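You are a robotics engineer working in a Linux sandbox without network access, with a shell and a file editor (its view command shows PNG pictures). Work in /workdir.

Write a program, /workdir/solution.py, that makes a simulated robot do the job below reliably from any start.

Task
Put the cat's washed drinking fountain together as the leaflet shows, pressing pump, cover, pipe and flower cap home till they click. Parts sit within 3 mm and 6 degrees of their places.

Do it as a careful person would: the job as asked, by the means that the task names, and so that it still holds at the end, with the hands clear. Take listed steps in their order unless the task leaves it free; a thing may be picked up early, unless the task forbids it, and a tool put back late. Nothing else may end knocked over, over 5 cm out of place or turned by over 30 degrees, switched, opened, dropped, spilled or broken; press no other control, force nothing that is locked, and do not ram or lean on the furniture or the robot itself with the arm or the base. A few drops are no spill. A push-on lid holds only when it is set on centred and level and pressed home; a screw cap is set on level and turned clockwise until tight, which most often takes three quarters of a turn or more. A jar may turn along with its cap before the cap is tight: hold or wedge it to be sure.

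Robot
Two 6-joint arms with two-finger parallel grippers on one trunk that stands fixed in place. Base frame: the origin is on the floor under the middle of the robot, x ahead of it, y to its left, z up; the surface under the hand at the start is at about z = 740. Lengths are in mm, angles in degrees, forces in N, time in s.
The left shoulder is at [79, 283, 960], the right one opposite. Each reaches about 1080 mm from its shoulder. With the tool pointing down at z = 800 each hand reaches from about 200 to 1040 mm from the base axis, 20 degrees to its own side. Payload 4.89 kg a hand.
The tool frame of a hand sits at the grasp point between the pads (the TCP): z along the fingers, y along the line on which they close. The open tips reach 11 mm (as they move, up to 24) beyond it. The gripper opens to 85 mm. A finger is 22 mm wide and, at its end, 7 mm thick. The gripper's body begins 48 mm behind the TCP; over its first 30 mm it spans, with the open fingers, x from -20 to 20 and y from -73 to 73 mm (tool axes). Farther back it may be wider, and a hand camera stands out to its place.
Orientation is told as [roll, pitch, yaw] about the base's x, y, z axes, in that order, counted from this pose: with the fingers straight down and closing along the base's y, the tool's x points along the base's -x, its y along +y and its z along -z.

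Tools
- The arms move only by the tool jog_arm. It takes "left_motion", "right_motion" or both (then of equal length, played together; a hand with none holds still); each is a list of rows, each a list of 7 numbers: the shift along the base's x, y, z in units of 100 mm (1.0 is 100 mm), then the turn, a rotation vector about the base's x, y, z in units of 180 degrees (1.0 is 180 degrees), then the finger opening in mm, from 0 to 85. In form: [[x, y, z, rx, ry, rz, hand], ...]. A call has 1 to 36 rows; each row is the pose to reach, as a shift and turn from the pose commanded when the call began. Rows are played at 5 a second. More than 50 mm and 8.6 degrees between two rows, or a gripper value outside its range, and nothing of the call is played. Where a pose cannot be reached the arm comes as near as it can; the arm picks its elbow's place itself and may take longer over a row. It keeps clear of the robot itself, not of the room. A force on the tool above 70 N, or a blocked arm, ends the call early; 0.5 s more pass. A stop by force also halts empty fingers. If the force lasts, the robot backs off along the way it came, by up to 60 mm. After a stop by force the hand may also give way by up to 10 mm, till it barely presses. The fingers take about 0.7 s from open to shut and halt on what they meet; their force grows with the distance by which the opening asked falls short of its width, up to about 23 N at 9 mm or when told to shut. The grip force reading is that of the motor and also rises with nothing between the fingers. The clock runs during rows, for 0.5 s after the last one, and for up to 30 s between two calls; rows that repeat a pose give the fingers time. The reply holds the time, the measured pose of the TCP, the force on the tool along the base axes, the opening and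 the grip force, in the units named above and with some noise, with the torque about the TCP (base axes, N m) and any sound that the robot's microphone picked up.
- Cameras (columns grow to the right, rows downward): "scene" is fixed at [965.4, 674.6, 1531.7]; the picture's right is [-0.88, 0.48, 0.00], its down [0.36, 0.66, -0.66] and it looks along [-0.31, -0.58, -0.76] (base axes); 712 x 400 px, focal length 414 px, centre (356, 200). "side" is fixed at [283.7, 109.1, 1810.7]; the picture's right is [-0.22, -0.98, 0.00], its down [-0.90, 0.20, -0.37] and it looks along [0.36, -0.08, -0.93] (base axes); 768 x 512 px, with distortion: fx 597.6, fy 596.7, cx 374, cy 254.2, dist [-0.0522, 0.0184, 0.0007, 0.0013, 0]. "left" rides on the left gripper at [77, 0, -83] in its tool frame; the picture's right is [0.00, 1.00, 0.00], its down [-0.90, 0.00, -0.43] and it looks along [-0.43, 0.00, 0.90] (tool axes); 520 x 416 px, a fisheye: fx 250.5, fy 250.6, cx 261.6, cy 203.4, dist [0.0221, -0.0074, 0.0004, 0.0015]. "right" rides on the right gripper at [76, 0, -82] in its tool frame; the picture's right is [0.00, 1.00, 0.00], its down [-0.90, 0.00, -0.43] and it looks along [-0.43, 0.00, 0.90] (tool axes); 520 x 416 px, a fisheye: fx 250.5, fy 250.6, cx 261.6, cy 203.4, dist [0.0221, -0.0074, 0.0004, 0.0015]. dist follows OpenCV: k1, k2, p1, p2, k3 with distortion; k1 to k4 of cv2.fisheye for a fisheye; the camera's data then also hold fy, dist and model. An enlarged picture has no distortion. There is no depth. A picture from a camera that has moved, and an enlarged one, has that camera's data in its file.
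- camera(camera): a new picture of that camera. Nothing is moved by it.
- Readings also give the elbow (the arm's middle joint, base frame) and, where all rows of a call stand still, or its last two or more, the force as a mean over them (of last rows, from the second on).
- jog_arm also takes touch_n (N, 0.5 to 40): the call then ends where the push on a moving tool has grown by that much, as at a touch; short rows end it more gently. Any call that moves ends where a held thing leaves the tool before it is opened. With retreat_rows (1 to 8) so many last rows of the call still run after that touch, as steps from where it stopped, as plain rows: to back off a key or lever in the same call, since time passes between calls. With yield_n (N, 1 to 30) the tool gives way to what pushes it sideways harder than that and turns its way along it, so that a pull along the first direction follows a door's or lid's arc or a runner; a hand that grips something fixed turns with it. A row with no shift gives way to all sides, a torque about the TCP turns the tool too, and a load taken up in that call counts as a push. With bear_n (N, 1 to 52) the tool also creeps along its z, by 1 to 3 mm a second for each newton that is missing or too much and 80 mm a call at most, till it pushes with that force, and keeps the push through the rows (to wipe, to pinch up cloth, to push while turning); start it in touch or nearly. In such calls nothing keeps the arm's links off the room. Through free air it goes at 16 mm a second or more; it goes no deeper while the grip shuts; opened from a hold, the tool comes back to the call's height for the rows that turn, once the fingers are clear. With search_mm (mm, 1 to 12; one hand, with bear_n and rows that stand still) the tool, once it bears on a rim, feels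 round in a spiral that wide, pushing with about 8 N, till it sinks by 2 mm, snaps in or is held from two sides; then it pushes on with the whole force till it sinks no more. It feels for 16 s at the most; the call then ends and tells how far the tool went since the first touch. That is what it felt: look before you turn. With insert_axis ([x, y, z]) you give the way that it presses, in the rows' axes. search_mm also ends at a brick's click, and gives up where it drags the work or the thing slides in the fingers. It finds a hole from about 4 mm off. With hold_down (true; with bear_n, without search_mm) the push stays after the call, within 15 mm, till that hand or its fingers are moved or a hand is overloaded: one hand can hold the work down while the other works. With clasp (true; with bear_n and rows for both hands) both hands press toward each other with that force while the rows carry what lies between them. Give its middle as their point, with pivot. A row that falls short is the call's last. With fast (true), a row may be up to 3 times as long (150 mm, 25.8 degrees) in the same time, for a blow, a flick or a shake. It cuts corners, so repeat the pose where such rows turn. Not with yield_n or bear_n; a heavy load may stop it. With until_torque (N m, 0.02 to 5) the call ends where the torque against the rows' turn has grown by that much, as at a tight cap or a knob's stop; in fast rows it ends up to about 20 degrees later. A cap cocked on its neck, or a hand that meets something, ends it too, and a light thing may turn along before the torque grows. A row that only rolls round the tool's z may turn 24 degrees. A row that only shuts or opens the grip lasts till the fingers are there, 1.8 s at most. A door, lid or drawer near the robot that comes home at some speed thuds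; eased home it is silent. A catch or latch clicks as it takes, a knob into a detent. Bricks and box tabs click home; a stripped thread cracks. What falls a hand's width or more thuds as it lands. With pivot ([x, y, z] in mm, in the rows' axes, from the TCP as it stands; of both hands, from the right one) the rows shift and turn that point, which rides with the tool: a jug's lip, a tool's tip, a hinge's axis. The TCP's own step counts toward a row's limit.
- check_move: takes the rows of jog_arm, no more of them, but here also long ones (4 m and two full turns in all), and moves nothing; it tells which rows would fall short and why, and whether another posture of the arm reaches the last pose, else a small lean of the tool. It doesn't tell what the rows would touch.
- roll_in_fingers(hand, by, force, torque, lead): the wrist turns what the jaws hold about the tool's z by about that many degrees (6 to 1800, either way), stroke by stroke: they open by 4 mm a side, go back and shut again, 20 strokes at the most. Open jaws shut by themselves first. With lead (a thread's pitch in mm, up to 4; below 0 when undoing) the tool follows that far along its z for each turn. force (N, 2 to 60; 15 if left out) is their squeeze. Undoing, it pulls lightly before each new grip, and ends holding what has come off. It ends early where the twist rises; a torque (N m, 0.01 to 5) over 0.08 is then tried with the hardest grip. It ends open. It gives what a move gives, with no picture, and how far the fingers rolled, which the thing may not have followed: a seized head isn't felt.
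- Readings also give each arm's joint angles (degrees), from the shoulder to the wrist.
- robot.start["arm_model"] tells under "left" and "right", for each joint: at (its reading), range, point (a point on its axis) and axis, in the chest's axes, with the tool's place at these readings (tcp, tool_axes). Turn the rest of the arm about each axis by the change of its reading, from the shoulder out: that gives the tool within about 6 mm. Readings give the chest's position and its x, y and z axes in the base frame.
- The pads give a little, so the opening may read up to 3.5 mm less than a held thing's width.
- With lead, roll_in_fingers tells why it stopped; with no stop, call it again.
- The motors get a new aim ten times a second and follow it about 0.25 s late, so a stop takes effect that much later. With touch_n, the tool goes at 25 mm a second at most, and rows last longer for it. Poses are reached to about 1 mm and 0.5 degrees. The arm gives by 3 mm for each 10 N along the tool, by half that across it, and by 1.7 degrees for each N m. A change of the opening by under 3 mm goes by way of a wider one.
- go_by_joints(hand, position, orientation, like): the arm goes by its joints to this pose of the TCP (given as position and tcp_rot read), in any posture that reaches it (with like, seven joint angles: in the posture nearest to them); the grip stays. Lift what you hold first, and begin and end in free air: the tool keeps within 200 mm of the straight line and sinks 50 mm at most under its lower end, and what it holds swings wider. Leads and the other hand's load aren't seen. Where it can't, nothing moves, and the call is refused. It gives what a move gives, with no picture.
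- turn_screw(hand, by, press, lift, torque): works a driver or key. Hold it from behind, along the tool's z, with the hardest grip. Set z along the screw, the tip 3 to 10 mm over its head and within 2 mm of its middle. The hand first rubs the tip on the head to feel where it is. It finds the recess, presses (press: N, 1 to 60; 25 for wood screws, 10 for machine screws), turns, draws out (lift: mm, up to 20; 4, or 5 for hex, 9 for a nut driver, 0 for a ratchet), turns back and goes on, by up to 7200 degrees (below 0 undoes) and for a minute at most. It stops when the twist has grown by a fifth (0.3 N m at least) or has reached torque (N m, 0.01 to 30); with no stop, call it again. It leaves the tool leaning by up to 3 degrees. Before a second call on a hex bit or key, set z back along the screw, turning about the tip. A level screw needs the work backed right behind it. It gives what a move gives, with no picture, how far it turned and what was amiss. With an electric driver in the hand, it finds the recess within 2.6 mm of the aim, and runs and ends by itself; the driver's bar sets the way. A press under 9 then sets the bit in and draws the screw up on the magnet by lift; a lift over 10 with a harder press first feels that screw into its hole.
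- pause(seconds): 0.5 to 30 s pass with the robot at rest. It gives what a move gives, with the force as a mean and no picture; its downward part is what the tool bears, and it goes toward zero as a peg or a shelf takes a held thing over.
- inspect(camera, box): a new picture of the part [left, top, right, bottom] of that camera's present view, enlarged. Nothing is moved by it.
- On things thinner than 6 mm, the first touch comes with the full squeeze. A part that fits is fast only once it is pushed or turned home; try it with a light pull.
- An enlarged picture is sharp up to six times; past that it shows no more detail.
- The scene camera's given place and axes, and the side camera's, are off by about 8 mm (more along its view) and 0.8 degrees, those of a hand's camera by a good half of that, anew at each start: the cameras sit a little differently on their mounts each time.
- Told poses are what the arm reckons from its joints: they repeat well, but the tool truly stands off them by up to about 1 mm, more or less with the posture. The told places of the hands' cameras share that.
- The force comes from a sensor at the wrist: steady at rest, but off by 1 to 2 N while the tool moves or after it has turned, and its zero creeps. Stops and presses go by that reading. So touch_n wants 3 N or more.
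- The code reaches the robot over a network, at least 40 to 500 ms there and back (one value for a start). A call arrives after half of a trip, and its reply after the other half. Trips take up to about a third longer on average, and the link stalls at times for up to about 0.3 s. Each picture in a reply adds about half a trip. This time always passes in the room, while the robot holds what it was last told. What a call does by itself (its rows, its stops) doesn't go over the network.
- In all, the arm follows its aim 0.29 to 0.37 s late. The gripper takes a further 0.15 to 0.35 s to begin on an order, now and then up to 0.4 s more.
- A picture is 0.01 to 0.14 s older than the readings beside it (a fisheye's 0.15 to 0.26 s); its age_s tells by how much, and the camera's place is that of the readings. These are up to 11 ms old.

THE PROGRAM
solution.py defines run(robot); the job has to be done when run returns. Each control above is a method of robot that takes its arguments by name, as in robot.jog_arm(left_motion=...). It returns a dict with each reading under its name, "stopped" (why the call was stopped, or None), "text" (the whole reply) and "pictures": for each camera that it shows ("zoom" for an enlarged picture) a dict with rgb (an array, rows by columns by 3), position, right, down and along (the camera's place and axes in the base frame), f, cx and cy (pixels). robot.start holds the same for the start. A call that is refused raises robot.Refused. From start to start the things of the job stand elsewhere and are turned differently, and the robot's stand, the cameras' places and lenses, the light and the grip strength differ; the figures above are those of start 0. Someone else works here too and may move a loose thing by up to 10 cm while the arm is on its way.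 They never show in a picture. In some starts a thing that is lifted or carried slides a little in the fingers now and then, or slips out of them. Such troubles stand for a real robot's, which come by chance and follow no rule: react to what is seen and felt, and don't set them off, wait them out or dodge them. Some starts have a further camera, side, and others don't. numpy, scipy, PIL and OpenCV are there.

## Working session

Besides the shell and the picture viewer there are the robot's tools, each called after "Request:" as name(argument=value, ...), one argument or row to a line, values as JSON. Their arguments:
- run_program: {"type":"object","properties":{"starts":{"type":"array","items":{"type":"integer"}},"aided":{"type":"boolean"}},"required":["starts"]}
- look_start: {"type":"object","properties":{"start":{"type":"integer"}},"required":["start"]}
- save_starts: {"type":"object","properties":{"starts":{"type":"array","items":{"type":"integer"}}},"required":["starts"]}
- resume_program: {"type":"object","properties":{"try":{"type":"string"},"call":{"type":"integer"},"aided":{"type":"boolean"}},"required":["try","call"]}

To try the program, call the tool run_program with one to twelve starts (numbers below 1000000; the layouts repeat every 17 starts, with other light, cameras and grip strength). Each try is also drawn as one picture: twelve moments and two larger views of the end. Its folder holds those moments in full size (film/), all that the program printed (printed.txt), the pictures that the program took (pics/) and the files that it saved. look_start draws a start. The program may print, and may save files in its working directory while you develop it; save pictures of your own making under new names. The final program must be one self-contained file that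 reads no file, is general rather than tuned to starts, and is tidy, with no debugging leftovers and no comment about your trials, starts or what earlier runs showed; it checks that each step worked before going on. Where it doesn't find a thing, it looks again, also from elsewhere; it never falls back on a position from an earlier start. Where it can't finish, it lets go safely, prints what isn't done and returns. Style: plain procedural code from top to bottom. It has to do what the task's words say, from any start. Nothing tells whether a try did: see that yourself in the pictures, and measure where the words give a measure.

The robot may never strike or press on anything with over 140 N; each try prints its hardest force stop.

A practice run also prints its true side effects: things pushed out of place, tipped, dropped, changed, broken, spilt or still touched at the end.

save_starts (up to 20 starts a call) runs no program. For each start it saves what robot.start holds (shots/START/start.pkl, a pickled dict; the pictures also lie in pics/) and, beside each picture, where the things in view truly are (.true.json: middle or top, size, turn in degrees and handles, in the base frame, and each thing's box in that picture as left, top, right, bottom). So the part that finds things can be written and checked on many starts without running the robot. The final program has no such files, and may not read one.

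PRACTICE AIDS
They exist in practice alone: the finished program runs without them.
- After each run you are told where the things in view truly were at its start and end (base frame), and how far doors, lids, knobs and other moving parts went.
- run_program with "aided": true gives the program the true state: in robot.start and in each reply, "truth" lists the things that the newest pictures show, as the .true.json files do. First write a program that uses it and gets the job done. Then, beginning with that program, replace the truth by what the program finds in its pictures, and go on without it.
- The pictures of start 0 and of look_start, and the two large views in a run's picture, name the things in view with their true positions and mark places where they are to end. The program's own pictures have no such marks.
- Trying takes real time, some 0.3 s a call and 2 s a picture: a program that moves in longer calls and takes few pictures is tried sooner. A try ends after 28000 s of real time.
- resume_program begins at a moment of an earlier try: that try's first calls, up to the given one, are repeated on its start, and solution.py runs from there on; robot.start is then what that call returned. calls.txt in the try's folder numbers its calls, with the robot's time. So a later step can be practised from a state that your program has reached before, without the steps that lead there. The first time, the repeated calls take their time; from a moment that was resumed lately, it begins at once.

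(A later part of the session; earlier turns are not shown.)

```bash
cd /workdir; sed -n 1,290p src/7_work.py
```

```text
# ---------------------------------------------------------------- taking bearings

def nearest_hand(job, point):
    return min(HANDS, key=lambda hand: np.linalg.norm(job["arms"][hand]["base"] - point))


def calibrate(job, hand, bowl):
    """Learns how a hand's camera sits on its mount, from four sides of the bowl; gives the bowl's pose or None."""
    arm, views = job["arms"][hand], []
    arm["correction"] = np.eye(4)
    for angles in ((-80, 0, 0), (0, 0, 20), (0, -10, -20), (80, 0, 0)):
        travel(job, hand, vantage(arm, middle_of("bowl", bowl), 280, *angles))
        view = look_at(job, hand, middle_of("bowl", bowl), 115)
        sight = unit(view["aim"] - view["camera"][:3, 3])
        guesses = [shifted(bowl, depth * sight) for depth in range(-27, 28, 3)]
        view["support"], view["bowl"] = best_fit(view, "bowl", guesses, 35, (10, 10, 10, 1, 1, 1))
        note('bowl view', round(view['support'], 2))  #DBG
        snapshot(view, [('bowl', view['bowl'])], f"bowl {view['support']:.2f}")  #DBG
        if view["support"] < 0.25:
            return None
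        bowl = frame(view["bowl"][:3, 3] + (bowl - view["bowl"])[2, 3] / sight[2] * sight)
        views.append(view)
    arm["correction"], bowl, quality = fit_mount(views, bowl)
    note('calibrated', hand, arm['correction'][:3, 3], turn_vector(arm['correction'][:3, :3]), bowl[:3, 3], quality)  #DBG
    return bowl if quality > max(0.36, 0.7 * max(view["support"] for view in views)) else None


def take_bearings(job):
    """Finds the bowl, calibrates both hand cameras on it and finds the board."""
    pictures = {name: job["robot"].camera(camera=name)["pictures"][name] if job["setbacks"] else picture
                for name, picture in job["robot"].start["pictures"].items()}
    views = [hand_view(job, name, picture) if name in HANDS else new_view(picture, told_camera(picture))
             for name, picture in pictures.items()]
    for point in bowl_places(views):
        if any(np.linalg.norm(point - arm["base"]) > 1080 for arm in job["arms"].values()):
            continue
        first = nearest_hand(job, point)
        bowl = calibrate(job, HANDS[first == "left"], frame(point))
        bowl = bowl if bowl is None else calibrate(job, first, bowl)
        if bowl is not None:
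            travel(job, first, vantage(job["arms"][first], bowl[:3, 3] - [40, 0, 0], 430))
            score, job["board"] = fit_board([look_wide(job, first)], bowl)
            note('board', score, job['board'][:3, 3], heading(job['board'][:3, 0]))  #DBG
            job["built"] = [("bowl", frame(bowl[:3, 3], job["board"][:3, :3]))]
            return
    for hand in HANDS:
        park(job, hand)
    raise RuntimeError("the bowl wasn't found")


def look_over(job, point, yaw):
    """Four sharp views of the table round a point."""
    hand = nearest_hand(job, point)
    travel(job, hand, vantage(job["arms"][hand], point, 400, yaw))
    return [look_at(job, hand, point + job["board"][:3, :2] @ (x, y), 145) for x in (-80, 80) for y in (-90, 90)]


def survey(job):
    """Looks over the table for all parts that aren't built in, each time from other places."""
    along, across, yaw = ((0, -20, 0), (40, -50, 35), (-40, 20, -35))[job["surveys"] % 3]
    points = [carry(job["board"], [x + along, across, 0]) for x in (-320, 0, 320)]
    points.sort(key=lambda point: nearest_hand(job, point) != job["hand"])
    views = [view for point in points for view in look_over(job, point, yaw)]
    if job["surveys"] == 0:
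        x, y, _ = BOARD_SIZE / 2
        job["board"] = refine_board(views, job["board"])
        job["rim"] = carry(job["board"], trace([(x, y, 0), (-x, y, 0), (-x, -y, 0), (x, -y, 0), (x, y, 0)], 4)[:, :3])
        job["built"] = [("bowl", frame(built(job, "bowl")[:3, 3], job["board"][:3, :3]))]
    spots, job["surveys"] = busy_spots(job["board"], views), job["surveys"] + 1
    found, missing = find_parts(job["board"], spots, ORDER[len(job["built"]) - 1:], job["built"] + job["pegs"])
    job["loose"] = found + [part for part in job["loose"] if part[0] in missing and not overlaps(found, *part)]
    for view in views: snapshot(view, job['loose'], 'survey')  #DBG
    checkpoint(job, 'survey')  #DBG
    for kind in dict.fromkeys(missing):
        if sum(name == kind for name, _ in job["built"] + job["loose"]) < ORDER.count(kind):
            hunt(job, kind, spots)
    job["astray"] = False


def hunt(job, kind, spots):
    """Looks closely, from two sides, at the places where a part that doesn't stand free may lie."""
    parts, visited = job["built"] + job["loose"], []
    spots = [(view, point) for view, point in spots if looks_like(view, kind, point)
             and not covers([part for part in parts if part[0] == kind], view, point)]
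    for hint in fallen_poses(job["board"], spots, kind, parts, 2):
        middle, views = middle_of(kind, hint), []
        hand = nearest_hand(job, middle)
        if len(visited) > 3 or any(np.linalg.norm(middle - place) < 25 for place in visited):
            continue
        visited.append(middle)
        try:
            vantages = [vantage(job["arms"][hand], middle, 310, yaw) for yaw in (-75, 75)]
        except RuntimeError:
            continue
        for pose in vantages:
            travel(job, hand, pose)
            views.append(look_at(job, hand, middle, span_of(kind) + 35))
        poses = [hint] + fallen_poses(job["board"], [(view, middle) for view in views], kind, parts, 5)
        score, pose = max((joint_fit(views, kind, pose, job["built"]) for pose in poses), key=lambda fit: fit[0])
        note('hunt', kind, middle.round(), round(score, 2), middle_of(kind, pose), round(tilt_of(pose)))  #DBG
        for view in views: snapshot(view, [(kind, pose)], f'hunt {kind} {score:.2f}')  #DBG
        if score > 0.4 and not overlaps(parts, kind, pose):
            job["loose"].append((kind, pose))
            return


def sight_fountain(job, hand, mate, in_hand=()):
    """Corrects the poses of the built parts, and closely that of one of them; gives how far the fountain was off."""
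    large = "bowl" if built(job, "lid") is None else "lid"

    def others(kind):
        return all_but(job, built(job, kind)) + list(in_hand)

    for radius, within in ((105, 8), (220, 120)):
        view = look_at(job, hand, middle_of(large, built(job, large)) + 20 * UP, radius)
        score, pose = best_fit(view, large, [built(job, large)], within, (3, 3, 1.5, 0.15, 0.15, 1),
                               others(large) if within < 10 else in_hand)
        snapshot(view, [(large, pose)], f'sight {large} {score:.2f}')  #DBG
        if score > 0.33:
            break
    else:
        raise RuntimeError("the fountain isn't where it was")
    shift = pose[:3, 3] - built(job, large)[:3, 3]
    note('sight', large, round(score, 2), shift, pose[:3, 3])  #DBG
    job["built"] = [(kind, shifted(place, shift)) for kind, place in job["built"]]
    if mate != large and np.linalg.norm(shift) < 6:
        guess, top = built(job, mate), SHAPES[mate]["height"] * UP
        view = look_at(job, hand, carry(guess, top), SHAPES[mate]["radius"] + 14)
        score, pose = best_fit(view, mate, [guess], 3, (1, 1, 0.15, 0.3, 0.3, 2), others(mate))
        off = (carry(pose, top) - carry(guess, top)) * [1, 1, 0]
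        note('mate', mate, round(score, 2), carry(pose, SHAPES[mate]['height'] * UP) - carry(guess, SHAPES[mate]['height'] * UP), swing(UP, pose[:3, 2]))  #DBG
        snapshot(view, [(mate, pose)], f'mate {mate} {score:.2f}')  #DBG
        if score > 0.25 and np.linalg.norm(off) < (1.5 if mate == "tray" else 4):
            pose = standing(guess[:3, 3] + off, pose)
            job["built"] = [(kind, pose if kind == mate else place) for kind, place in job["built"]]
    return np.linalg.norm(shift)


# ---------------------------------------------------------------- taking a part

def follow(tool, old, new):
    """Moves a tool pose along with a part, leaving the part's spin aside."""
    return shifted(turned_about(tool, old[:3, 3], swing(old[:3, 2], new[:3, 2])), new[:3, 3] - old[:3, 3])


def look_at_loose(job, hand, kind, pose):
    """A close fit of a loose part near where it was seen."""
    middle, others = middle_of(kind, pose), all_but(job)
    view = look_at(job, hand, middle, span_of(kind) + 18)
    guesses = [pose] + [guess for guess in resting_poses(job["board"], kind, middle)
                        if guess[:3, 2] @ pose[:3, 2] > 0.85 and abs(guess[2, 3] - pose[2, 3]) < 15]
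    score, pose = best_fit(view, kind, guesses, 13, RESTING, others)
    if tilt_of(pose) < np.degrees(3.5 / SHAPES[kind]["radius"]):
        level = turned_about(pose, middle_of(kind, pose), swing(pose[:3, 2], UP))
        fit = snap(view, kind, level, (3, 3, 1.5, 0.1, 0.1, 5), others)
        score, pose = fit if fit[0] > score - 0.1 else (score, pose)
    note('loose', kind, round(score, 2), pose[:3, 3], round(tilt_of(pose), 1))  #DBG
    snapshot(view, [(kind, pose)], f'loose {kind} {score:.2f}')  #DBG
    if score < 0.36:
        raise RuntimeError(f"the {kind} isn't where it was")
    return pose


def holds(job, hand, kind):
    return -5 < job["reply"][hand + "_gripper_width"] - GRIPS[kind][0] < 3


def look_in_hand(job):
    """Finds the pose of the held part in the tool frame."""
    hand, kind, held = job["hand"], job["load"], job["held"]
    if not holds(job, hand, kind):
        raise RuntimeError(f"the {kind} has slipped")
    pads, fits = np.array([0, 0, tip_reach(GRIPS[kind][0]) - 4]), []
    for spread in (1, 2.5):
        view = look_at(job, hand, middle_of(kind, tool_of(job, hand) @ held), span_of(kind) + 9 * spread)
        others = [(name, inverse(view["tool"]) @ pose) for name, pose in job["built"]]
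        view.update(camera=inverse(view["tool"]) @ view["camera"], tool=np.eye(4))
        guesses = [shifted(turned_about(held, pads, [0, pitch * spread, 0]), [0, 0, slide * spread])
                   for pitch in (0, -5, 5, -11, 11, -18, 18) for slide in (0, -2.5, 2.5, 5)]
        fits.append(best_fit(view, kind, guesses, 7 * spread, IN_FINGERS, others))
        snapshot(view, [(kind, fits[-1][1])], f'held {kind} {fits[-1][0]:.2f}')  #DBG
        if fits[-1][0] > 0.45:
            break
    score, seen = max(fits, key=lambda fit: fit[0])
    note('held', kind, round(score, 2), seen[:3, 3], 'moved', seen[:3, 3] - held[:3, 3], swing(held[:3, 2], seen[:3, 2]))  #DBG
    if score < 0.3:
        raise RuntimeError(f"the {kind} doesn't show in the fingers")
    job["held"] = seen


def choose_grip(job, kind, poses, seats):
    """The easiest grip on one of some parts: for one of the seats or, failing that, for a clear spot."""
    goals = [(seats, 32)] * bool(seats) + [(spun(spot), 56) for spot in clear_spots(job, kind, all_but(job, *poses[:1]))]
    for places, most_pitch in goals:
        plans = [plan_grip(job, kind, pose, places, most_pitch) for pose in poses]
        if any(plans):
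            return min(filter(None, plans), key=lambda plan: plan["cost"])
    job["astray"] = True
    raise RuntimeError(f"there is no way to grip the {kind}")


def take(job, kind, plan):
    """Goes to a part, grips it and lifts it. Till that has worked, the part counts as astray."""
    hand, grasp, pose = plan["hand"], plan["grasp"], plan["pose"]
    note('plan', kind, hand, round(plan['cost'], 1), 'lean', round(angle_between(-grasp[:3, 2], UP)), 'pitch', round(angle_between(-grasp[:3, 2], pose[:3, 2])), plan['opening'])  #DBG
    job["loose"] = [part for part in job["loose"] if part[1] is not plan["seen"]]
    job["astray"], job["arms"][hand]["opening"] = True, 85.0
    job["failed grasps"].append((hand, grasp))
    travel(job, hand, hover_over(grasp))
    for near in (False, True):
        if near:
            job["arms"][hand]["opening"] = min(plan["opening"], 85)
            move(job, hand, shifted(grasp, -(SHAPES[kind]["height"] - GRIPS[kind][1] + 22) * grasp[:3, 2]))
        seen = look_at_loose(job, hand, kind, pose)
        grasp, pose = follow(grasp, pose, seen), seen
    way = grasp[:3, 2]
    distance = (grasp[:3, 3] - tool_of(job, hand)[:3, 3]) @ way - 8
    move(job, hand, shifted(grasp, -distance * way))
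    if feel_along(job, hand, way, distance, 3, 7):
        raise RuntimeError(f"the fingers met something on their way to the {kind}")
    held = inverse(tool_of(job, hand)) @ pose
    set_fingers(job, hand, 0, 5)
    note('gripped', kind, job['reply'][hand + '_gripper_width'], job['reply'][hand + '_gripper_force'], 'miss', tool_of(job, hand)[:3, 3] - grasp[:3, 3])  #DBG
    if not holds(job, hand, kind):
        raise RuntimeError(f"the fingers missed the {kind}")
    job.update(load=kind, held=held, astray=False, misses=0)
    job["failed grasps"].pop()
    if kind == "pipe" and tilt_of(pose) < 5 and not job["pegs"]:
        job["pegs"] = [("peg", frame(pose[:3, 3]))]
    move(job, hand, shifted(tool_of(job, hand), 20 * UP), pace=8)
    move(job, hand, carrying_pose(job, tool_of(job, hand)), pace=25)
    look_in_hand(job)


def let_go(job):
    """Opens the fingers a little, lifts them clear and opens them wide."""
    hand = job["hand"]
    set_fingers(job, hand, job["reply"][hand + "_gripper_width"] + 9.5, 5)
    job["load"] = None
    move(job, hand, raised(tool_of(job, hand)))
    set_fingers(job, hand, 85)


def set_aside(job):
    """Puts the held part down on a clear spot: upright if the hand can, else as it hangs."""
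    hand, kind, held = job["hand"], job["load"], job["held"]
    tool, spots = tool_of(job, hand), clear_spots(job, kind, all_but(job))
    if not spots:
        raise RuntimeError(f"there is no room for the {kind}")
    roll = posture(job["arms"][hand], tool)[1]
    for spot in spots:
        _, setting, seat = best_setting(job, hand, kind, inverse(held), spun(spot), roll,
                                        skin_of(all_but(job), spot[:3, 3]))
        if setting is not None:
            break
    else:
        setting = frame(spots[0][:3, 3], tool_axes(yaw_and_lean(tool)[0]))
        lowest = min(carry(setting @ held, SHAPES[kind]["skin"])[:, 2].min(), setting[2, 3] - 24)
        setting, seat = shifted(setting, (spots[0][2, 3] - lowest) * UP), None
    note('aside', kind, setting[:3, 3], seat is not None)  #DBG
    travel(job, hand, shifted(setting, 25 * UP))
    for _ in range(2):
        if feel_along(job, hand, -UP, 30, 1.5, 6):
            break
    job["loose"] += [(kind, seat)] * (seat is not None)
    job["astray"] |= seat is None
    let_go(job)


# ---------------------------------------------------------------- putting a part in

# The part that it goes onto, and heights of its foot over the board: where the two meet, where it is
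# let go and where it is home. Motor and cover are pushed till they click. A side force of little over
# 1 N on the top of the pipe pops the cover off, so the last parts are let go early and slide home.
SEATS = {"motor": ("bowl", 9.8, 0, 6), "impeller": ("motor", 32, 16.5, 14), "cover": ("motor", 32, 22, 28),
         "sleeve": ("cover", 44, 12, 10), "pipe": ("cover", 55, 48, 44), "tray": ("pipe", 128, 53.5, 52),
         "pod": ("tray", 60, 56.5, 55), "lid": ("pipe", 128, 67.5, 66), "collar": ("pipe", 128, 126, 92),
         "ring": ("pipe", 128, 126, 106), "cap": ("pipe", 128, 126, 121)}
LIGHT_TOUCH, FIRM_TOUCH = 1.25, 4.0
PRESSES = (1.5, 3.5, 5.5, 7.5, 9.5, 12)
IN_FINGERS = (4, 1, 4, 2, 8, 5)


def pockets(job):
    return [carry(built(job, "tray"), toward(angle) * POCKET_RADIUS) for angle in (90, 210, 330)]


def seats_for(job, kind):
```

```bash
cd /workdir; sed -n 290,522p src/7_work.py; cat src/hooks.py
```

```text
def seats_for(job, kind):
    """The poses in which the next part of a kind may be let go."""
    base = shifted(built(job, "bowl"), max(SEATS[kind][2:]) * UP)
    places = [base]
    if kind == "pod":
        places = [frame(np.r_[pocket[:2], base[2, 3]]) for pocket in pockets(job)]
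        places = [place for place in places if not overlaps([p for p in job["built"] if p[0] == "pod"], kind, place)]
    return [seat for place in places for seat in spun(place, SHAPES[kind]["period"] if kind in KEYED else 15)]


def setting_for(tool, held, kind, seat):
    """The tool pose nearest to the given one that has the held part on the seat."""
    axes = (tool @ held)[:3, :3]
    axes = turn(swing(axes[:, 2], seat[:3, 2])) @ axes
    if kind in KEYED:
        axes = axes @ turn([0, 0, wrap(heading(axes.T @ seat[:3, 0]), SHAPES[kind]["period"])])
    return frame(seat[:3, 3], axes) @ inverse(held)


def sighting_pose(job, setting):
    """A pose near the way down from which the camera sees past the held part to its mate."""
    hand, kind, held = job["hand"], job["load"], job["held"]
    arm, mate = job["arms"][hand], SEATS[kind][0]
    top = max(carry(pose, SHAPES[name]["skin"])[:, 2].max() for name, pose in all_but(job))
    above = shifted(setting, (top + 14 + 12 * job["misses"] - (setting @ held)[2, 3]) * UP)
    options = [(-1, above)]
    for distance in np.array([0.5, 1, 1.3]) * (SHAPES[kind]["radius"] + 28):
        for tool in (shifted(above, distance * toward(angle)) for angle in range(0, 360, 30)):
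            if crowding(job, hand, tool, (GRIPS[kind][0],), NO_POINTS, NO_POINTS) + strain(arm, tool) < np.inf \
                    and carry(inverse(job["board"]), tool[:3, 3])[1] + SHAPES[kind]["radius"] < 185:
                view = {"picture": arm["lens"], "camera": tool @ arm["mount"], "tool": tool, "opening": GRIPS[kind][0]}
                of_mate, of_bowl = (shown_edges(view, name, built(job, name), [(kind, tool @ held)], 3)[3]
                                    for name in (mate, "bowl"))
                options.append((min(of_mate, 0.95) + 0.5 * of_bowl - distance / 500, tool))
    return max(options, key=lambda option: option[0])[1]


def mouth_for(job, kind, seat):
    """The seat, centred on the mate's mouth as that was last seen, and at the board's height."""
    mouths = pockets(job) if kind == "pod" else [built(job, SEATS[kind][0])[:3, 3]]
    mouth = min(mouths, key=lambda point: np.linalg.norm(point - seat[:3, 3]))
    return frame(np.r_[mouth[:2], built(job, "bowl")[2, 3]], seat[:3, :3])


def line_up(job, goal, top):
    """Brings the held part straight down from a height to a pose; looks that it hasn't slid in the fingers."""
    hand, kind = job["hand"], job["load"]
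    for _ in range(5):
        slide(job, hand, max(top - (tool_of(job, hand) @ job["held"])[2, 3], 0), 10)
        setting = setting_for(tool_of(job, hand), job["held"], kind, goal)
        settle(job, hand, shifted(setting, (top - goal[2, 3]) * UP), job["held"][:3, 3])
        slide(job, hand, goal[2, 3] - (tool_of(job, hand) @ job["held"])[2, 3] + 6)
        look_in_hand(job)
        part = tool_of(job, hand) @ job["held"]
        note('lined up', kind, part[:3, 3] - goal[:3, 3], round(tilt_of(part), 1))  #DBG
        if np.linalg.norm((part - goal)[:2, 3]) < 0.75 and tilt_of(part) < 1.5:
            return slide(job, hand, (goal - part)[2, 3])
    raise RuntimeError(f"the {kind} doesn't stay still in the fingers")


def thread_on(job, mouth):
    """Feels the held part over its mate; where it catches, it tries again a little toward the side force."""
    hand, kind = job["hand"], job["load"]
    mate, entry, release, home = SEATS[kind]
    top, start = (tool_of(job, hand) @ job["held"])[2, 3], entry + RUN_UP
    steps = round(start - (release if entry - release < 11 else entry - 4))
    force, side_force = (2.5, LIGHT_TOUCH) if mate == "pipe" else (10 if release < home else 6, FIRM_TOUCH)
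    for _ in range(3):
        line_up(job, shifted(mouth, start * UP), top)
        done, push = ease_down(job, hand, steps, force, side_force)
        if kind in job["clicked"] or start - done < home + 1.5 or (done == steps and push[2] < force):
            return start - done
        ease_up(job, hand, done - 2)
        # A press makes the arm give way outward, which shows as a side force of its own.
        outward = toward(posture(job["arms"][hand], tool_of(job, hand))[0])
        aside = push * [1, 1, 0] + (0.08 if mate == "pipe" else 0.28) * push[2] * outward
        foot = (tool_of(job, hand) @ job["held"])[:3, 3]
        mouth = frame(np.r_[foot[:2], mouth[2, 3]] + 0.8 * unit(aside), mouth[:3, :3])
        note('nudge', aside)  #DBG
    raise RuntimeError(f"the {kind} doesn't go in")


def put_in(job):
    """Sets the held part in its place."""
    hand, kind = job["hand"], job["load"]
    mate, _, release, home = SEATS[kind]
    seats, roll = seats_for(job, kind), posture(job["arms"][hand], tool_of(job, hand))[1]
    _, setting, seat = best_setting(job, hand, kind, inverse(job["held"]), seats, roll,
                                    skin_of(all_but(job), seats[0][:3, 3]))
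    if setting is None:
        return set_aside(job)
    travel(job, hand, sighting_pose(job, setting))
    if sight_fountain(job, hand, mate, [(kind, tool_of(job, hand) @ job["held"])]) >= 6:
        return None
    mouth, job["pushed"] = mouth_for(job, kind, seat), kind
    height = thread_on(job, mouth)
    if height > max(release, home) + 2:
        run_down(job, hand, height - release)
    note('down', kind, (tool_of(job, hand) @ job['held'])[:3, 3] - mouth[:3, 3] - home * UP)  #DBG
    part = tool_of(job, hand) @ job["held"]
    job["astray"] = True
    let_go(job)
    check_placed(job, kind, standing(mouth[:3, 3] + home * UP, part), max(part[2, 3] - mouth[2, 3] - home, 0))
    job["astray"] = False
    checkpoint(job, kind)  #DBG


def check_placed(job, kind, home, drop):
    """Looks that a part is home, if need be from other sides; a part that isn't counts as loose again."""
    hand, fits = job["hand"], []
    guesses = [shifted(home, rise * UP) for rise in np.arange(0, drop + 7, 3)]
    for yaw in (None, 60, -60):
        if yaw:
            travel(job, hand, vantage(job["arms"][hand], middle_of(kind, home), 270, yaw))
        view = look_at(job, hand, middle_of(kind, home), span_of(kind) + 12 + drop / 2)
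        fits.append(best_fit(view, kind, guesses, 5, (1, 1, 2, 2, 2, 5), job["built"]))
        score, pose = fits[-1]
        spin = wrap(heading(pose[:3, 0]) - heading(job["board"][:3, 0]), SHAPES[kind]["period"]) if kind in KEYED else 0
        note('placed', kind, round(score, 2), pose[:3, 3] - home[:3, 3], round(tilt_of(pose), 1), round(spin, 1))  #DBG
        snapshot(view, [(kind, pose)], f'placed {kind} {score:.2f}')  #DBG
        if score > 0.33 and np.linalg.norm(pose[:3, 3] - home[:3, 3]) < 2.7 and max(tilt_of(pose), abs(spin)) < 4.5:
            job["built"].append((kind, home))
            return
    if kind in job["clicked"]:
        job["built"].append((kind, home))
        return
    score, pose = max(fits, key=lambda fit: fit[0])
    if score > 0.4:
        job["loose"].append((kind, pose))
        job["astray"] = False
    raise RuntimeError(f"the {kind} isn't in its place")


def press_home(job, kind):
    """Presses a built part with the fingertips and lets it go, each time a little harder, till it clicks."""
    hand, tool, opening = plan_press(job, kind)
    before, slack = built(job, kind), unfastened(job)
    job["arms"][hand]["opening"] = 85.0
    travel(job, hand, raised(tool))
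    if sight_fountain(job, hand, kind) >= 6:
        return
    tool = shifted(tool, built(job, kind)[:3, 3] - before[:3, 3])
    set_fingers(job, hand, opening, 4)
    settle(job, hand, raised(tool), [0, 0, tip_reach(opening)])
    slide(job, hand, (tool - tool_of(job, hand))[2, 3] + RUN_UP)
    job["pushed"] = kind
    for force in PRESSES:
        done, _ = ease_down(job, hand, RUN_UP + 12, force, LIGHT_TOUCH if kind in ("pipe", "cap") else FIRM_TOUCH)
        ease_up(job, hand, done)
        if unfastened(job) != slack:
            break
    slide(job, hand, (raised(tool) - tool_of(job, hand))[2, 3], 8)
    set_fingers(job, hand, 85)
    checkpoint(job, 'pressed_' + kind)  #DBG
    if kind not in job["clicked"]:
        raise RuntimeError(f"the {kind} didn't click")


# ---------------------------------------------------------------- the job

def unfastened(job):
    return [kind for kind, _ in job["built"] if kind in WEAKEST_FIRST and kind not in job["clicked"]]


def still_to_do(job):
    return [f"press the {kind} home" for kind in unfastened(job)] \
        + [f"put in the {kind}" for kind in ORDER[max(len(job["built"]) - 1, 0):]]


def back_off(job):
    """After a setback: lifts the hand clear, with the part if it still has it."""
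    hand = job["hand"]
    job["misses"] += 1
    if job["load"] and holds(job, hand, job["load"]):
        move(job, hand, raised(tool_of(job, hand)), pace=10)
    else:
        job["astray"] |= bool(job["load"])
        let_go(job)
    job["stumbled"] = False


def next_step(job):
    """Does the one thing that is next."""
    slack, placed = unfastened(job), len(job["built"]) - 1
    if job["stumbled"]:
        back_off(job)
    elif not job["built"]:
        take_bearings(job)
    elif job["load"]:
        (set_aside if slack or job["misses"] > 2 else put_in)(job)
    elif job["astray"]:
        survey(job)
    elif slack and (placed <= ORDER.index("tray") or slack[0] == "cap"):
        press_home(job, slack[0])
    elif slack:
        kind, pose = job["built"][-1]
        plan = choose_grip(job, kind, [pose], [])
        job["built"].pop()
        take(job, kind, plan)
    else:
        kind = ORDER[placed]
        poses = [pose for name, pose in job["loose"] if name == kind]
        if not poses:
            job["astray"] = True
            raise RuntimeError(f"the {kind} wasn't found")
        take(job, kind, choose_grip(job, kind, poses, seats_for(job, kind)))


def run(robot):
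    job = {"robot": robot, "reply": robot.start, "arms": {hand: new_arm(robot.start, hand) for hand in HANDS},
           "built": [], "loose": [], "pegs": [], "clicked": set(), "pushed": None, "hand": HANDS[0], "load": None,
           "failed grasps": [], "astray": True, "stumbled": False, "misses": 0, "surveys": 0, "setbacks": 0}
    restore(job)  #DBG
    for _ in range(150):
        if not still_to_do(job) or job["setbacks"] > 11 or ("cap" in job["clicked"] and unfastened(job)):
            break
        try:
            next_step(job)
        except (RuntimeError, robot.Refused) as trouble:
            print("Setback:", trouble)
            note('SETBACK', trouble)  #DBG
            job.update(stumbled=True, setbacks=job["setbacks"] + 1)
            checkpoint(job, 'setback')  #DBG
    try:
        if job["stumbled"]:
            back_off(job)
        if job["load"]:
            set_aside(job)
        for hand in HANDS:
            park(job, hand)
    except (RuntimeError, robot.Refused) as trouble:
        print("The hands couldn't be taken clear:", trouble)
    print("Not done: " + ", ".join(still_to_do(job)) if still_to_do(job) else "The fountain is put together.")


# ---------------------------------------------------------------- practice hooks (not in the final program)
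import pickle, time, traceback, os, base64
np.set_printoptions(precision=2, suppress=True, linewidth=200, legacy='1.25')
_LOG = open('log.txt', 'w'); _STATE = {'t': 0, 'calls': 0, 'shots': [], 'truth': None}
_RESUME = None
_DROPS = 0


def note(*a):
    print(f"[{_STATE['calls']} {_STATE['t']:.0f}s]", *[np.round(x, 2) if isinstance(x, float) else x for x in a], file=_LOG, flush=True)


def snapshot(view, items, text):
    im = view['picture']['rgb'][:, :, ::-1].copy()
    for kind, pose in items:
        for u in shown_edges(view, kind, pose, every=3)[1]:
            cv2.circle(im, (int((u[0] - .5) * 16), int((u[1] - .5) * 16)), 14, (0, 0, 255), -1, cv2.LINE_AA, 4)
    text = f"{_STATE['calls']} {text}"
    cv2.putText(im, text, (4, 26), 0, 0.9, (0, 0, 0), 5); cv2.putText(im, text, (4, 26), 0, 0.9, (0, 255, 255), 2)
    n = len(_STATE['shots']); _STATE['shots'].append(text)
    cv2.imwrite(f"s{n:03d}_{text.split()[1]}.jpg", im, [1, 88])
    p = dict(view['picture']); p['rgb'] = cv2.imencode('.png', p['rgb'])[1]
    pickle.dump(({**{k: view.get(k) for k in ('camera', 'tool', 'opening', 'aim')}, 'picture': p}, items, text), open(f"s{n:03d}.pkl", 'wb'))


def checkpoint(job, name):
    keep = {k: v for k, v in job.items() if k not in ('robot', 'reply')}
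    keep['arms'] = {h: {k: v for k, v in a.items() if k in ('correction', 'opening')} for h, a in job['arms'].items()}
    pickle.dump(keep, open(f"ck_{_STATE['calls']}_{name}.pkl", 'wb'))
    note('checkpoint', name)
    if _STATE['truth']:
        B = [t for t in _STATE['truth'] if 'bowl' in t['name']]
        for t in _STATE['truth']:
            if name in t['name'] or (name == 'setback' and (t['tilt'] or (job['load'] or ORDER[min(len(job['built']) - 1, 12)]) in t['name'])) or (name == 'survey' and 'bowl' in t['name']): note('  truth', t['name'], t['centre'], t['foot_top_z'], 'tilt', t['tilt'], 'yaw', t['yaw'], 'bowl', B and B[0]['centre'])


def _drop_now(kw):
    """Stress test: lets a part fall from the fingers at a random moment of its way."""
    import sys
    job = _STATE.get('job')
    if not _DROPS or not job or not job['load'] or job['hand'] + '_motion' not in kw: return None
    rng = _STATE.setdefault('rng', np.random.default_rng(int(job['robot'].start['pictures']['scene']['rgb'].sum())))
    key = len(job['built'])
    plan = _STATE.setdefault('plans', {})
    if key not in plan: plan[key] = rng.choice(['lift', 'carry', 'line'], p=[.2, .68, .12]) if rng.random() < _DROPS else None
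    names, f = [], sys._getframe()
    while f: names.append(f.f_code.co_name); f = f.f_back
    rows = kw[job['hand'] + '_motion']
    phase = 'carry' if 'travel' in names and 'put_in' in names else 'lift' if 'take' in names and rows[-1][2] > 0.205 else 'line' if 'slide' in names and rows[-1][2] < -0.05 else ''
    if plan[key] != phase: return None
    plan[key] = None
    k = int(rng.integers(0, len(rows)))
    rows = (rows + [rows[-1]] * 3)[:k + 3][:36]
    return [r[:6] + [min(GRIPS[job['load']][0] + 12, 85) if i >= k - 1 else r[6]] for i, r in enumerate(rows)], phase


def restore(job):
    _STATE['job'] = job
    if _RESUME is None: return False
    keep = pickle.loads(base64.b64decode(_RESUME))
    for h, a in keep.pop('arms').items(): job['arms'][h].update(a)
    job.update(keep)
    return True


class _Spy:
    def __init__(self, robot):
        self._r = robot; self.start = robot.start; self.Refused = robot.Refused
        if _RESUME: self.start = dict(robot.start, pictures={h: robot.camera(camera=h)['pictures'][h] for h in HANDS})
    def __getattr__(self, name):
        def call(**kw):
            _STATE['calls'] += 1
            drop = _drop_now(kw) if name == 'jog_arm' else None
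            if drop:
                job = _STATE['job']; h = job['hand']; _STATE['calls'] += 1; job['setbacks'] -= 1
                r = self._r.jog_arm(**{h + '_motion': drop[0]})
                note('DROP', job['load'], drop[1], (read_tool(r, h) @ job['held'])[:3, 3].round(), r.get('heard'))
                r2 = self._r.jog_arm(**{h + '_motion': [[0] * 7] * 5})
                r = dict(r2, stopped='the held thing left the tool', heard=' '.join(filter(None, [r.get('heard'), r2.get('heard')])))
            else:
                r = getattr(self._r, name)(**kw)
            _STATE['t'] = r.get('time', _STATE['t'])
            if r.get('truth'): _STATE['truth'] = r['truth']
            extra = {k: v for k, v in kw.items() if not k.endswith('_motion')}
            odd = {k: v for k, v in r.items() if not k.startswith(('left', 'right', 'chest', 'stopped in')) and k not in ('time', 'text', 'pictures', 'truth', 'arm_model') and v}
            if odd.get('stopped'): odd['stopped'] = odd['stopped'][:70]
            if name != 'jog_arm' and odd: note('   ' + name, odd)
            if name == 'jog_arm' and odd:
                h = 'left' if 'left_motion' in kw else 'right'
                note('   jog', extra, 'F', r[h + '_force'], 'w', r[h + '_gripper_width'], 'z', r[h + '_position'][2], odd)
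            return r
        return call


_run = run
def run(robot):
    t0 = time.process_time()
    try:
        _run(_Spy(robot))
    except Exception:
        note(traceback.format_exc()); print(traceback.format_exc()[-120:])
    print('sim', _STATE['t'], 'cpu', round(time.process_time() - t0), 'calls', _STATE['calls'])
```

```bash
cd /workdir; cat tools/core.py tools/t23.py tools/t14.py tools/exp.sh
```

```text
import glob,sys,pickle,json,time,os
sys.path.insert(0,'/workdir/tools'); from mont import mont
for _f in sorted(glob.glob('/workdir/src/[1-9]_*.py')): exec(compile(open(_f).read(),_f,'exec'))
np.set_printoptions(precision=2,suppress=True,linewidth=170)
def overlay(view,items,sc=1,im=None,text=''):
    im=view['picture']['rgb'][:,:,::-1].copy()
    if sc!=1: im=cv2.resize(im,None,fx=sc,fy=sc,interpolation=cv2.INTER_CUBIC)
    for kind,pose in items:
        for u in shown_edges(view,kind,pose,every=2)[1]: cv2.circle(im,(int((u[0]*sc-.5)*16),int((u[1]*sc-.5)*16)),12,(0,0,255),-1,cv2.LINE_AA,4)
    cv2.putText(im,text,(4,18),0,0.55,(0,0,0),3); cv2.putText(im,text,(4,18),0,0.55,(0,255,255),1)
    return im
NAMES={'pump motor':'motor','pump impeller':'impeller','pump cover':'cover','foam sleeve':'sleeve','riser pipe':'pipe','filter tray':'tray','carbon filter pod':'pod','fountain lid':'lid','leaf collar':'collar','petal ring':'ring','flower cap':'cap','fountain bowl':'bowl','fountain parts board':'board','cat fountain leaflet':'leaflet'}
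def truth_of(s):
    T={}
    for g in glob.glob(f'/workdir/shots/{s%17}/pics/*.true.json'):
        for t in json.load(open(g))['things']: T[(t['name'],tuple(t['centre']))]=dict(t,kind=NAMES.get(t['name'],t['name']))
    return list(T.values())
VERB=[False]
def note(*a):
    if VERB[0] or a[0] not in ('cand',): print(*a)
def snapshot(*a): pass
def load_shot(f):
    v,items,text=pickle.load(open(f,'rb')); p=dict(v['picture']); p['rgb']=cv2.imdecode(p['rgb'],1)
    return dict(new_view(p,v['camera'],v['tool'],v['opening']),aim=v['aim']),items,text
from core import *
# rerun the finder on a saved survey: t23.py run_folder call [verbose]
def survey_of(folder,call,tag='survey'):
    V=[]
    for f in sorted(glob.glob(f'{folder}/s[0-9]*_{tag}.jpg')):
        f=f[:f.rindex('_'+tag)]+'.pkl'
        if pickle.load(open(f,'rb'))[2].split()[0]==str(call): V.append(load_shot(f)[0])
    return V,(pickle.load(open(f'{folder}/ck_{call}_survey.pkl','rb')) if tag=='survey' else None)
if __name__=='__main__':
    VERB[0]=len(sys.argv)>3
    np.set_printoptions(legacy='1.25')
    folder='/workdir/runs/'+sys.argv[1]
    for call in sys.argv[2].split(','):
        V,job=survey_of(folder,call); t0=time.time(); S=busy_spots(job['board'],V)
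        F,M=find_parts(job['board'],S,ORDER[len(job['built'])-1:],job['built']+job['pegs'])
        print('missing',M,'time',round(time.time()-t0))
        for k in set(M):
            P=fallen_poses(job['board'],[s for s in S if looks_like(s[0],k,s[1])],k,job['built']+F,2)
            F+=[(k,p) for p in P[:1]]; print('time',round(time.time()-t0))
    mont([overlay(v,F) for v in V],'/workdir/v/a.png',4,0.62)
from core import *
# offline planner test on all layouts, from the truth
def truth_job(s):
    st=pickle.load(open(f'/workdir/shots/{s}/start.pkl','rb')); T=truth_of(s)
    b=[t for t in T if t['kind']=='board'][0]; board=frame(np.r_[b['centre'][:2],752],turn([0,0,b['yaw']]))
    job={'arms':{h:new_arm(st,h) for h in HANDS},'board':board,'hand':'right','pegs':[],'misses':0,'failed grasps':[]}
    x,y,_=BOARD_SIZE/2
    job['rim']=carry(board, trace([(x, y, 0), (-x, y, 0), (-x, -y, 0), (x, -y, 0), (x, y, 0)], 4.0)[:, :3])
    bowl=[t for t in T if t['kind']=='bowl'][0]; job['built']=[('bowl',frame(np.r_[bowl['centre'][:2],752],board[:3,:3]))]
    job['loose']=[]
    for t in T:
        k=t['kind']
        if k in('board','bowl','leaflet'): continue
        c=np.array(t['centre']); bb=beyond_board(board,c); ax=int(bb.argmax()); out=board[:3,ax]*np.sign(carry(inverse(board),c)[ax])
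        R=turn(t['tilt']*np.cross(UP,out))@turn([0,0,t['yaw']])
        p=c-R[:,2]*SHAPES[k]['height']/2
        if t['tilt']: p[2]=740-(SHAPES[k]['edges'][:,:3]@R[2]).min()+(0 if k!='collar' else 0)
        else: p[2]=t['foot_top_z'][0]
        if k=='collar' and t['tilt']: p[2]=c[2]-6
        job['loose'].append((k,frame(p,R)))
    return job
def simulate(job,out):
    for kind in ORDER[len(job['built'])-1:]:
      for rep in range(3):
        poses=[p for n,p in job['loose'] if n==kind]; seats=seats_for(job,kind)
        try: plan=choose_grip(job,kind,poses,seats)
        except RuntimeError: out.append(f'{kind}:NONE'); job['loose']=[q for q in job['loose'] if q[1] is not poses[0]]; job['built'].append((kind,seats[0])); break
        job['loose']=[q for q in job['loose'] if q[1] is not plan['seen']]
        h=job['hand']=plan['hand']; held=inverse(plan['grasp'])@plan['pose']; job.update(load=kind,held=held)
        if kind=='pipe': job['pegs']=[('peg',plan['pose'])]
        c,setting,seat=best_setting(job,h,kind,inverse(held),seats,0,skin_of(all_but(job),seats[0][:3,3]))
        txt=f"{kind}:{h[0]}{plan['cost']:.0f} l{angle_between(-plan['grasp'][:3,2],UP):.0f} p{angle_between(-held[:3,2],UP):.0f}"
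        if setting is None: out.append(txt+' ASIDE'); job['loose'].append((kind,clear_spots(job,kind,all_but(job))[0])); continue
        sp=sighting_pose(job,setting); t1=time.time(); st=carrying_pose(job,plan['grasp']); R=low_road(job,st,sp)
        if os.environ.get('ROAD'): print(kind,f'{time.time()-t1:.2f}s',' '.join(f"{(r@held)[2,3]-752:.0f}"+('' if reaches(job['arms'][h],r) else '!') for r in R))
        if not txt.endswith('l0 p0'): out.append(txt)
        seat=seat.copy(); seat[2,3]=752+SEATS[kind][3]; job['built'].append((kind,seat))
        for k in {'motor':['motor'],'cover':['cover'],'pipe':['pipe','cover'],'cap':['cap']}.get(kind,[]):
            try: hh,t,o=plan_press(job,k)
            except RuntimeError: out.append(f'PRESS {k} NONE')
        break
if __name__=='__main__':
  for s in map(int,sys.argv[1].split(',')):
    job=truth_job(s); t0=time.time(); out=[]; simulate(job,out)
    print(s,f'{time.time()-t0:.0f}s',' | '.join(out),flush=True)
#!/bin/bash
# exp.sh experiment.py checkpoint.pkl : library + a scratch run()
cd /workdir
cat src/[1-9]_*.py $1 src/hooks.py > solution.py
if [ -n "$2" ]; then echo "_RESUME = '$(base64 -w0 $2)'" >> solution.py; fi
python -c "import ast;ast.parse(open('/workdir/solution.py').read())"
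```

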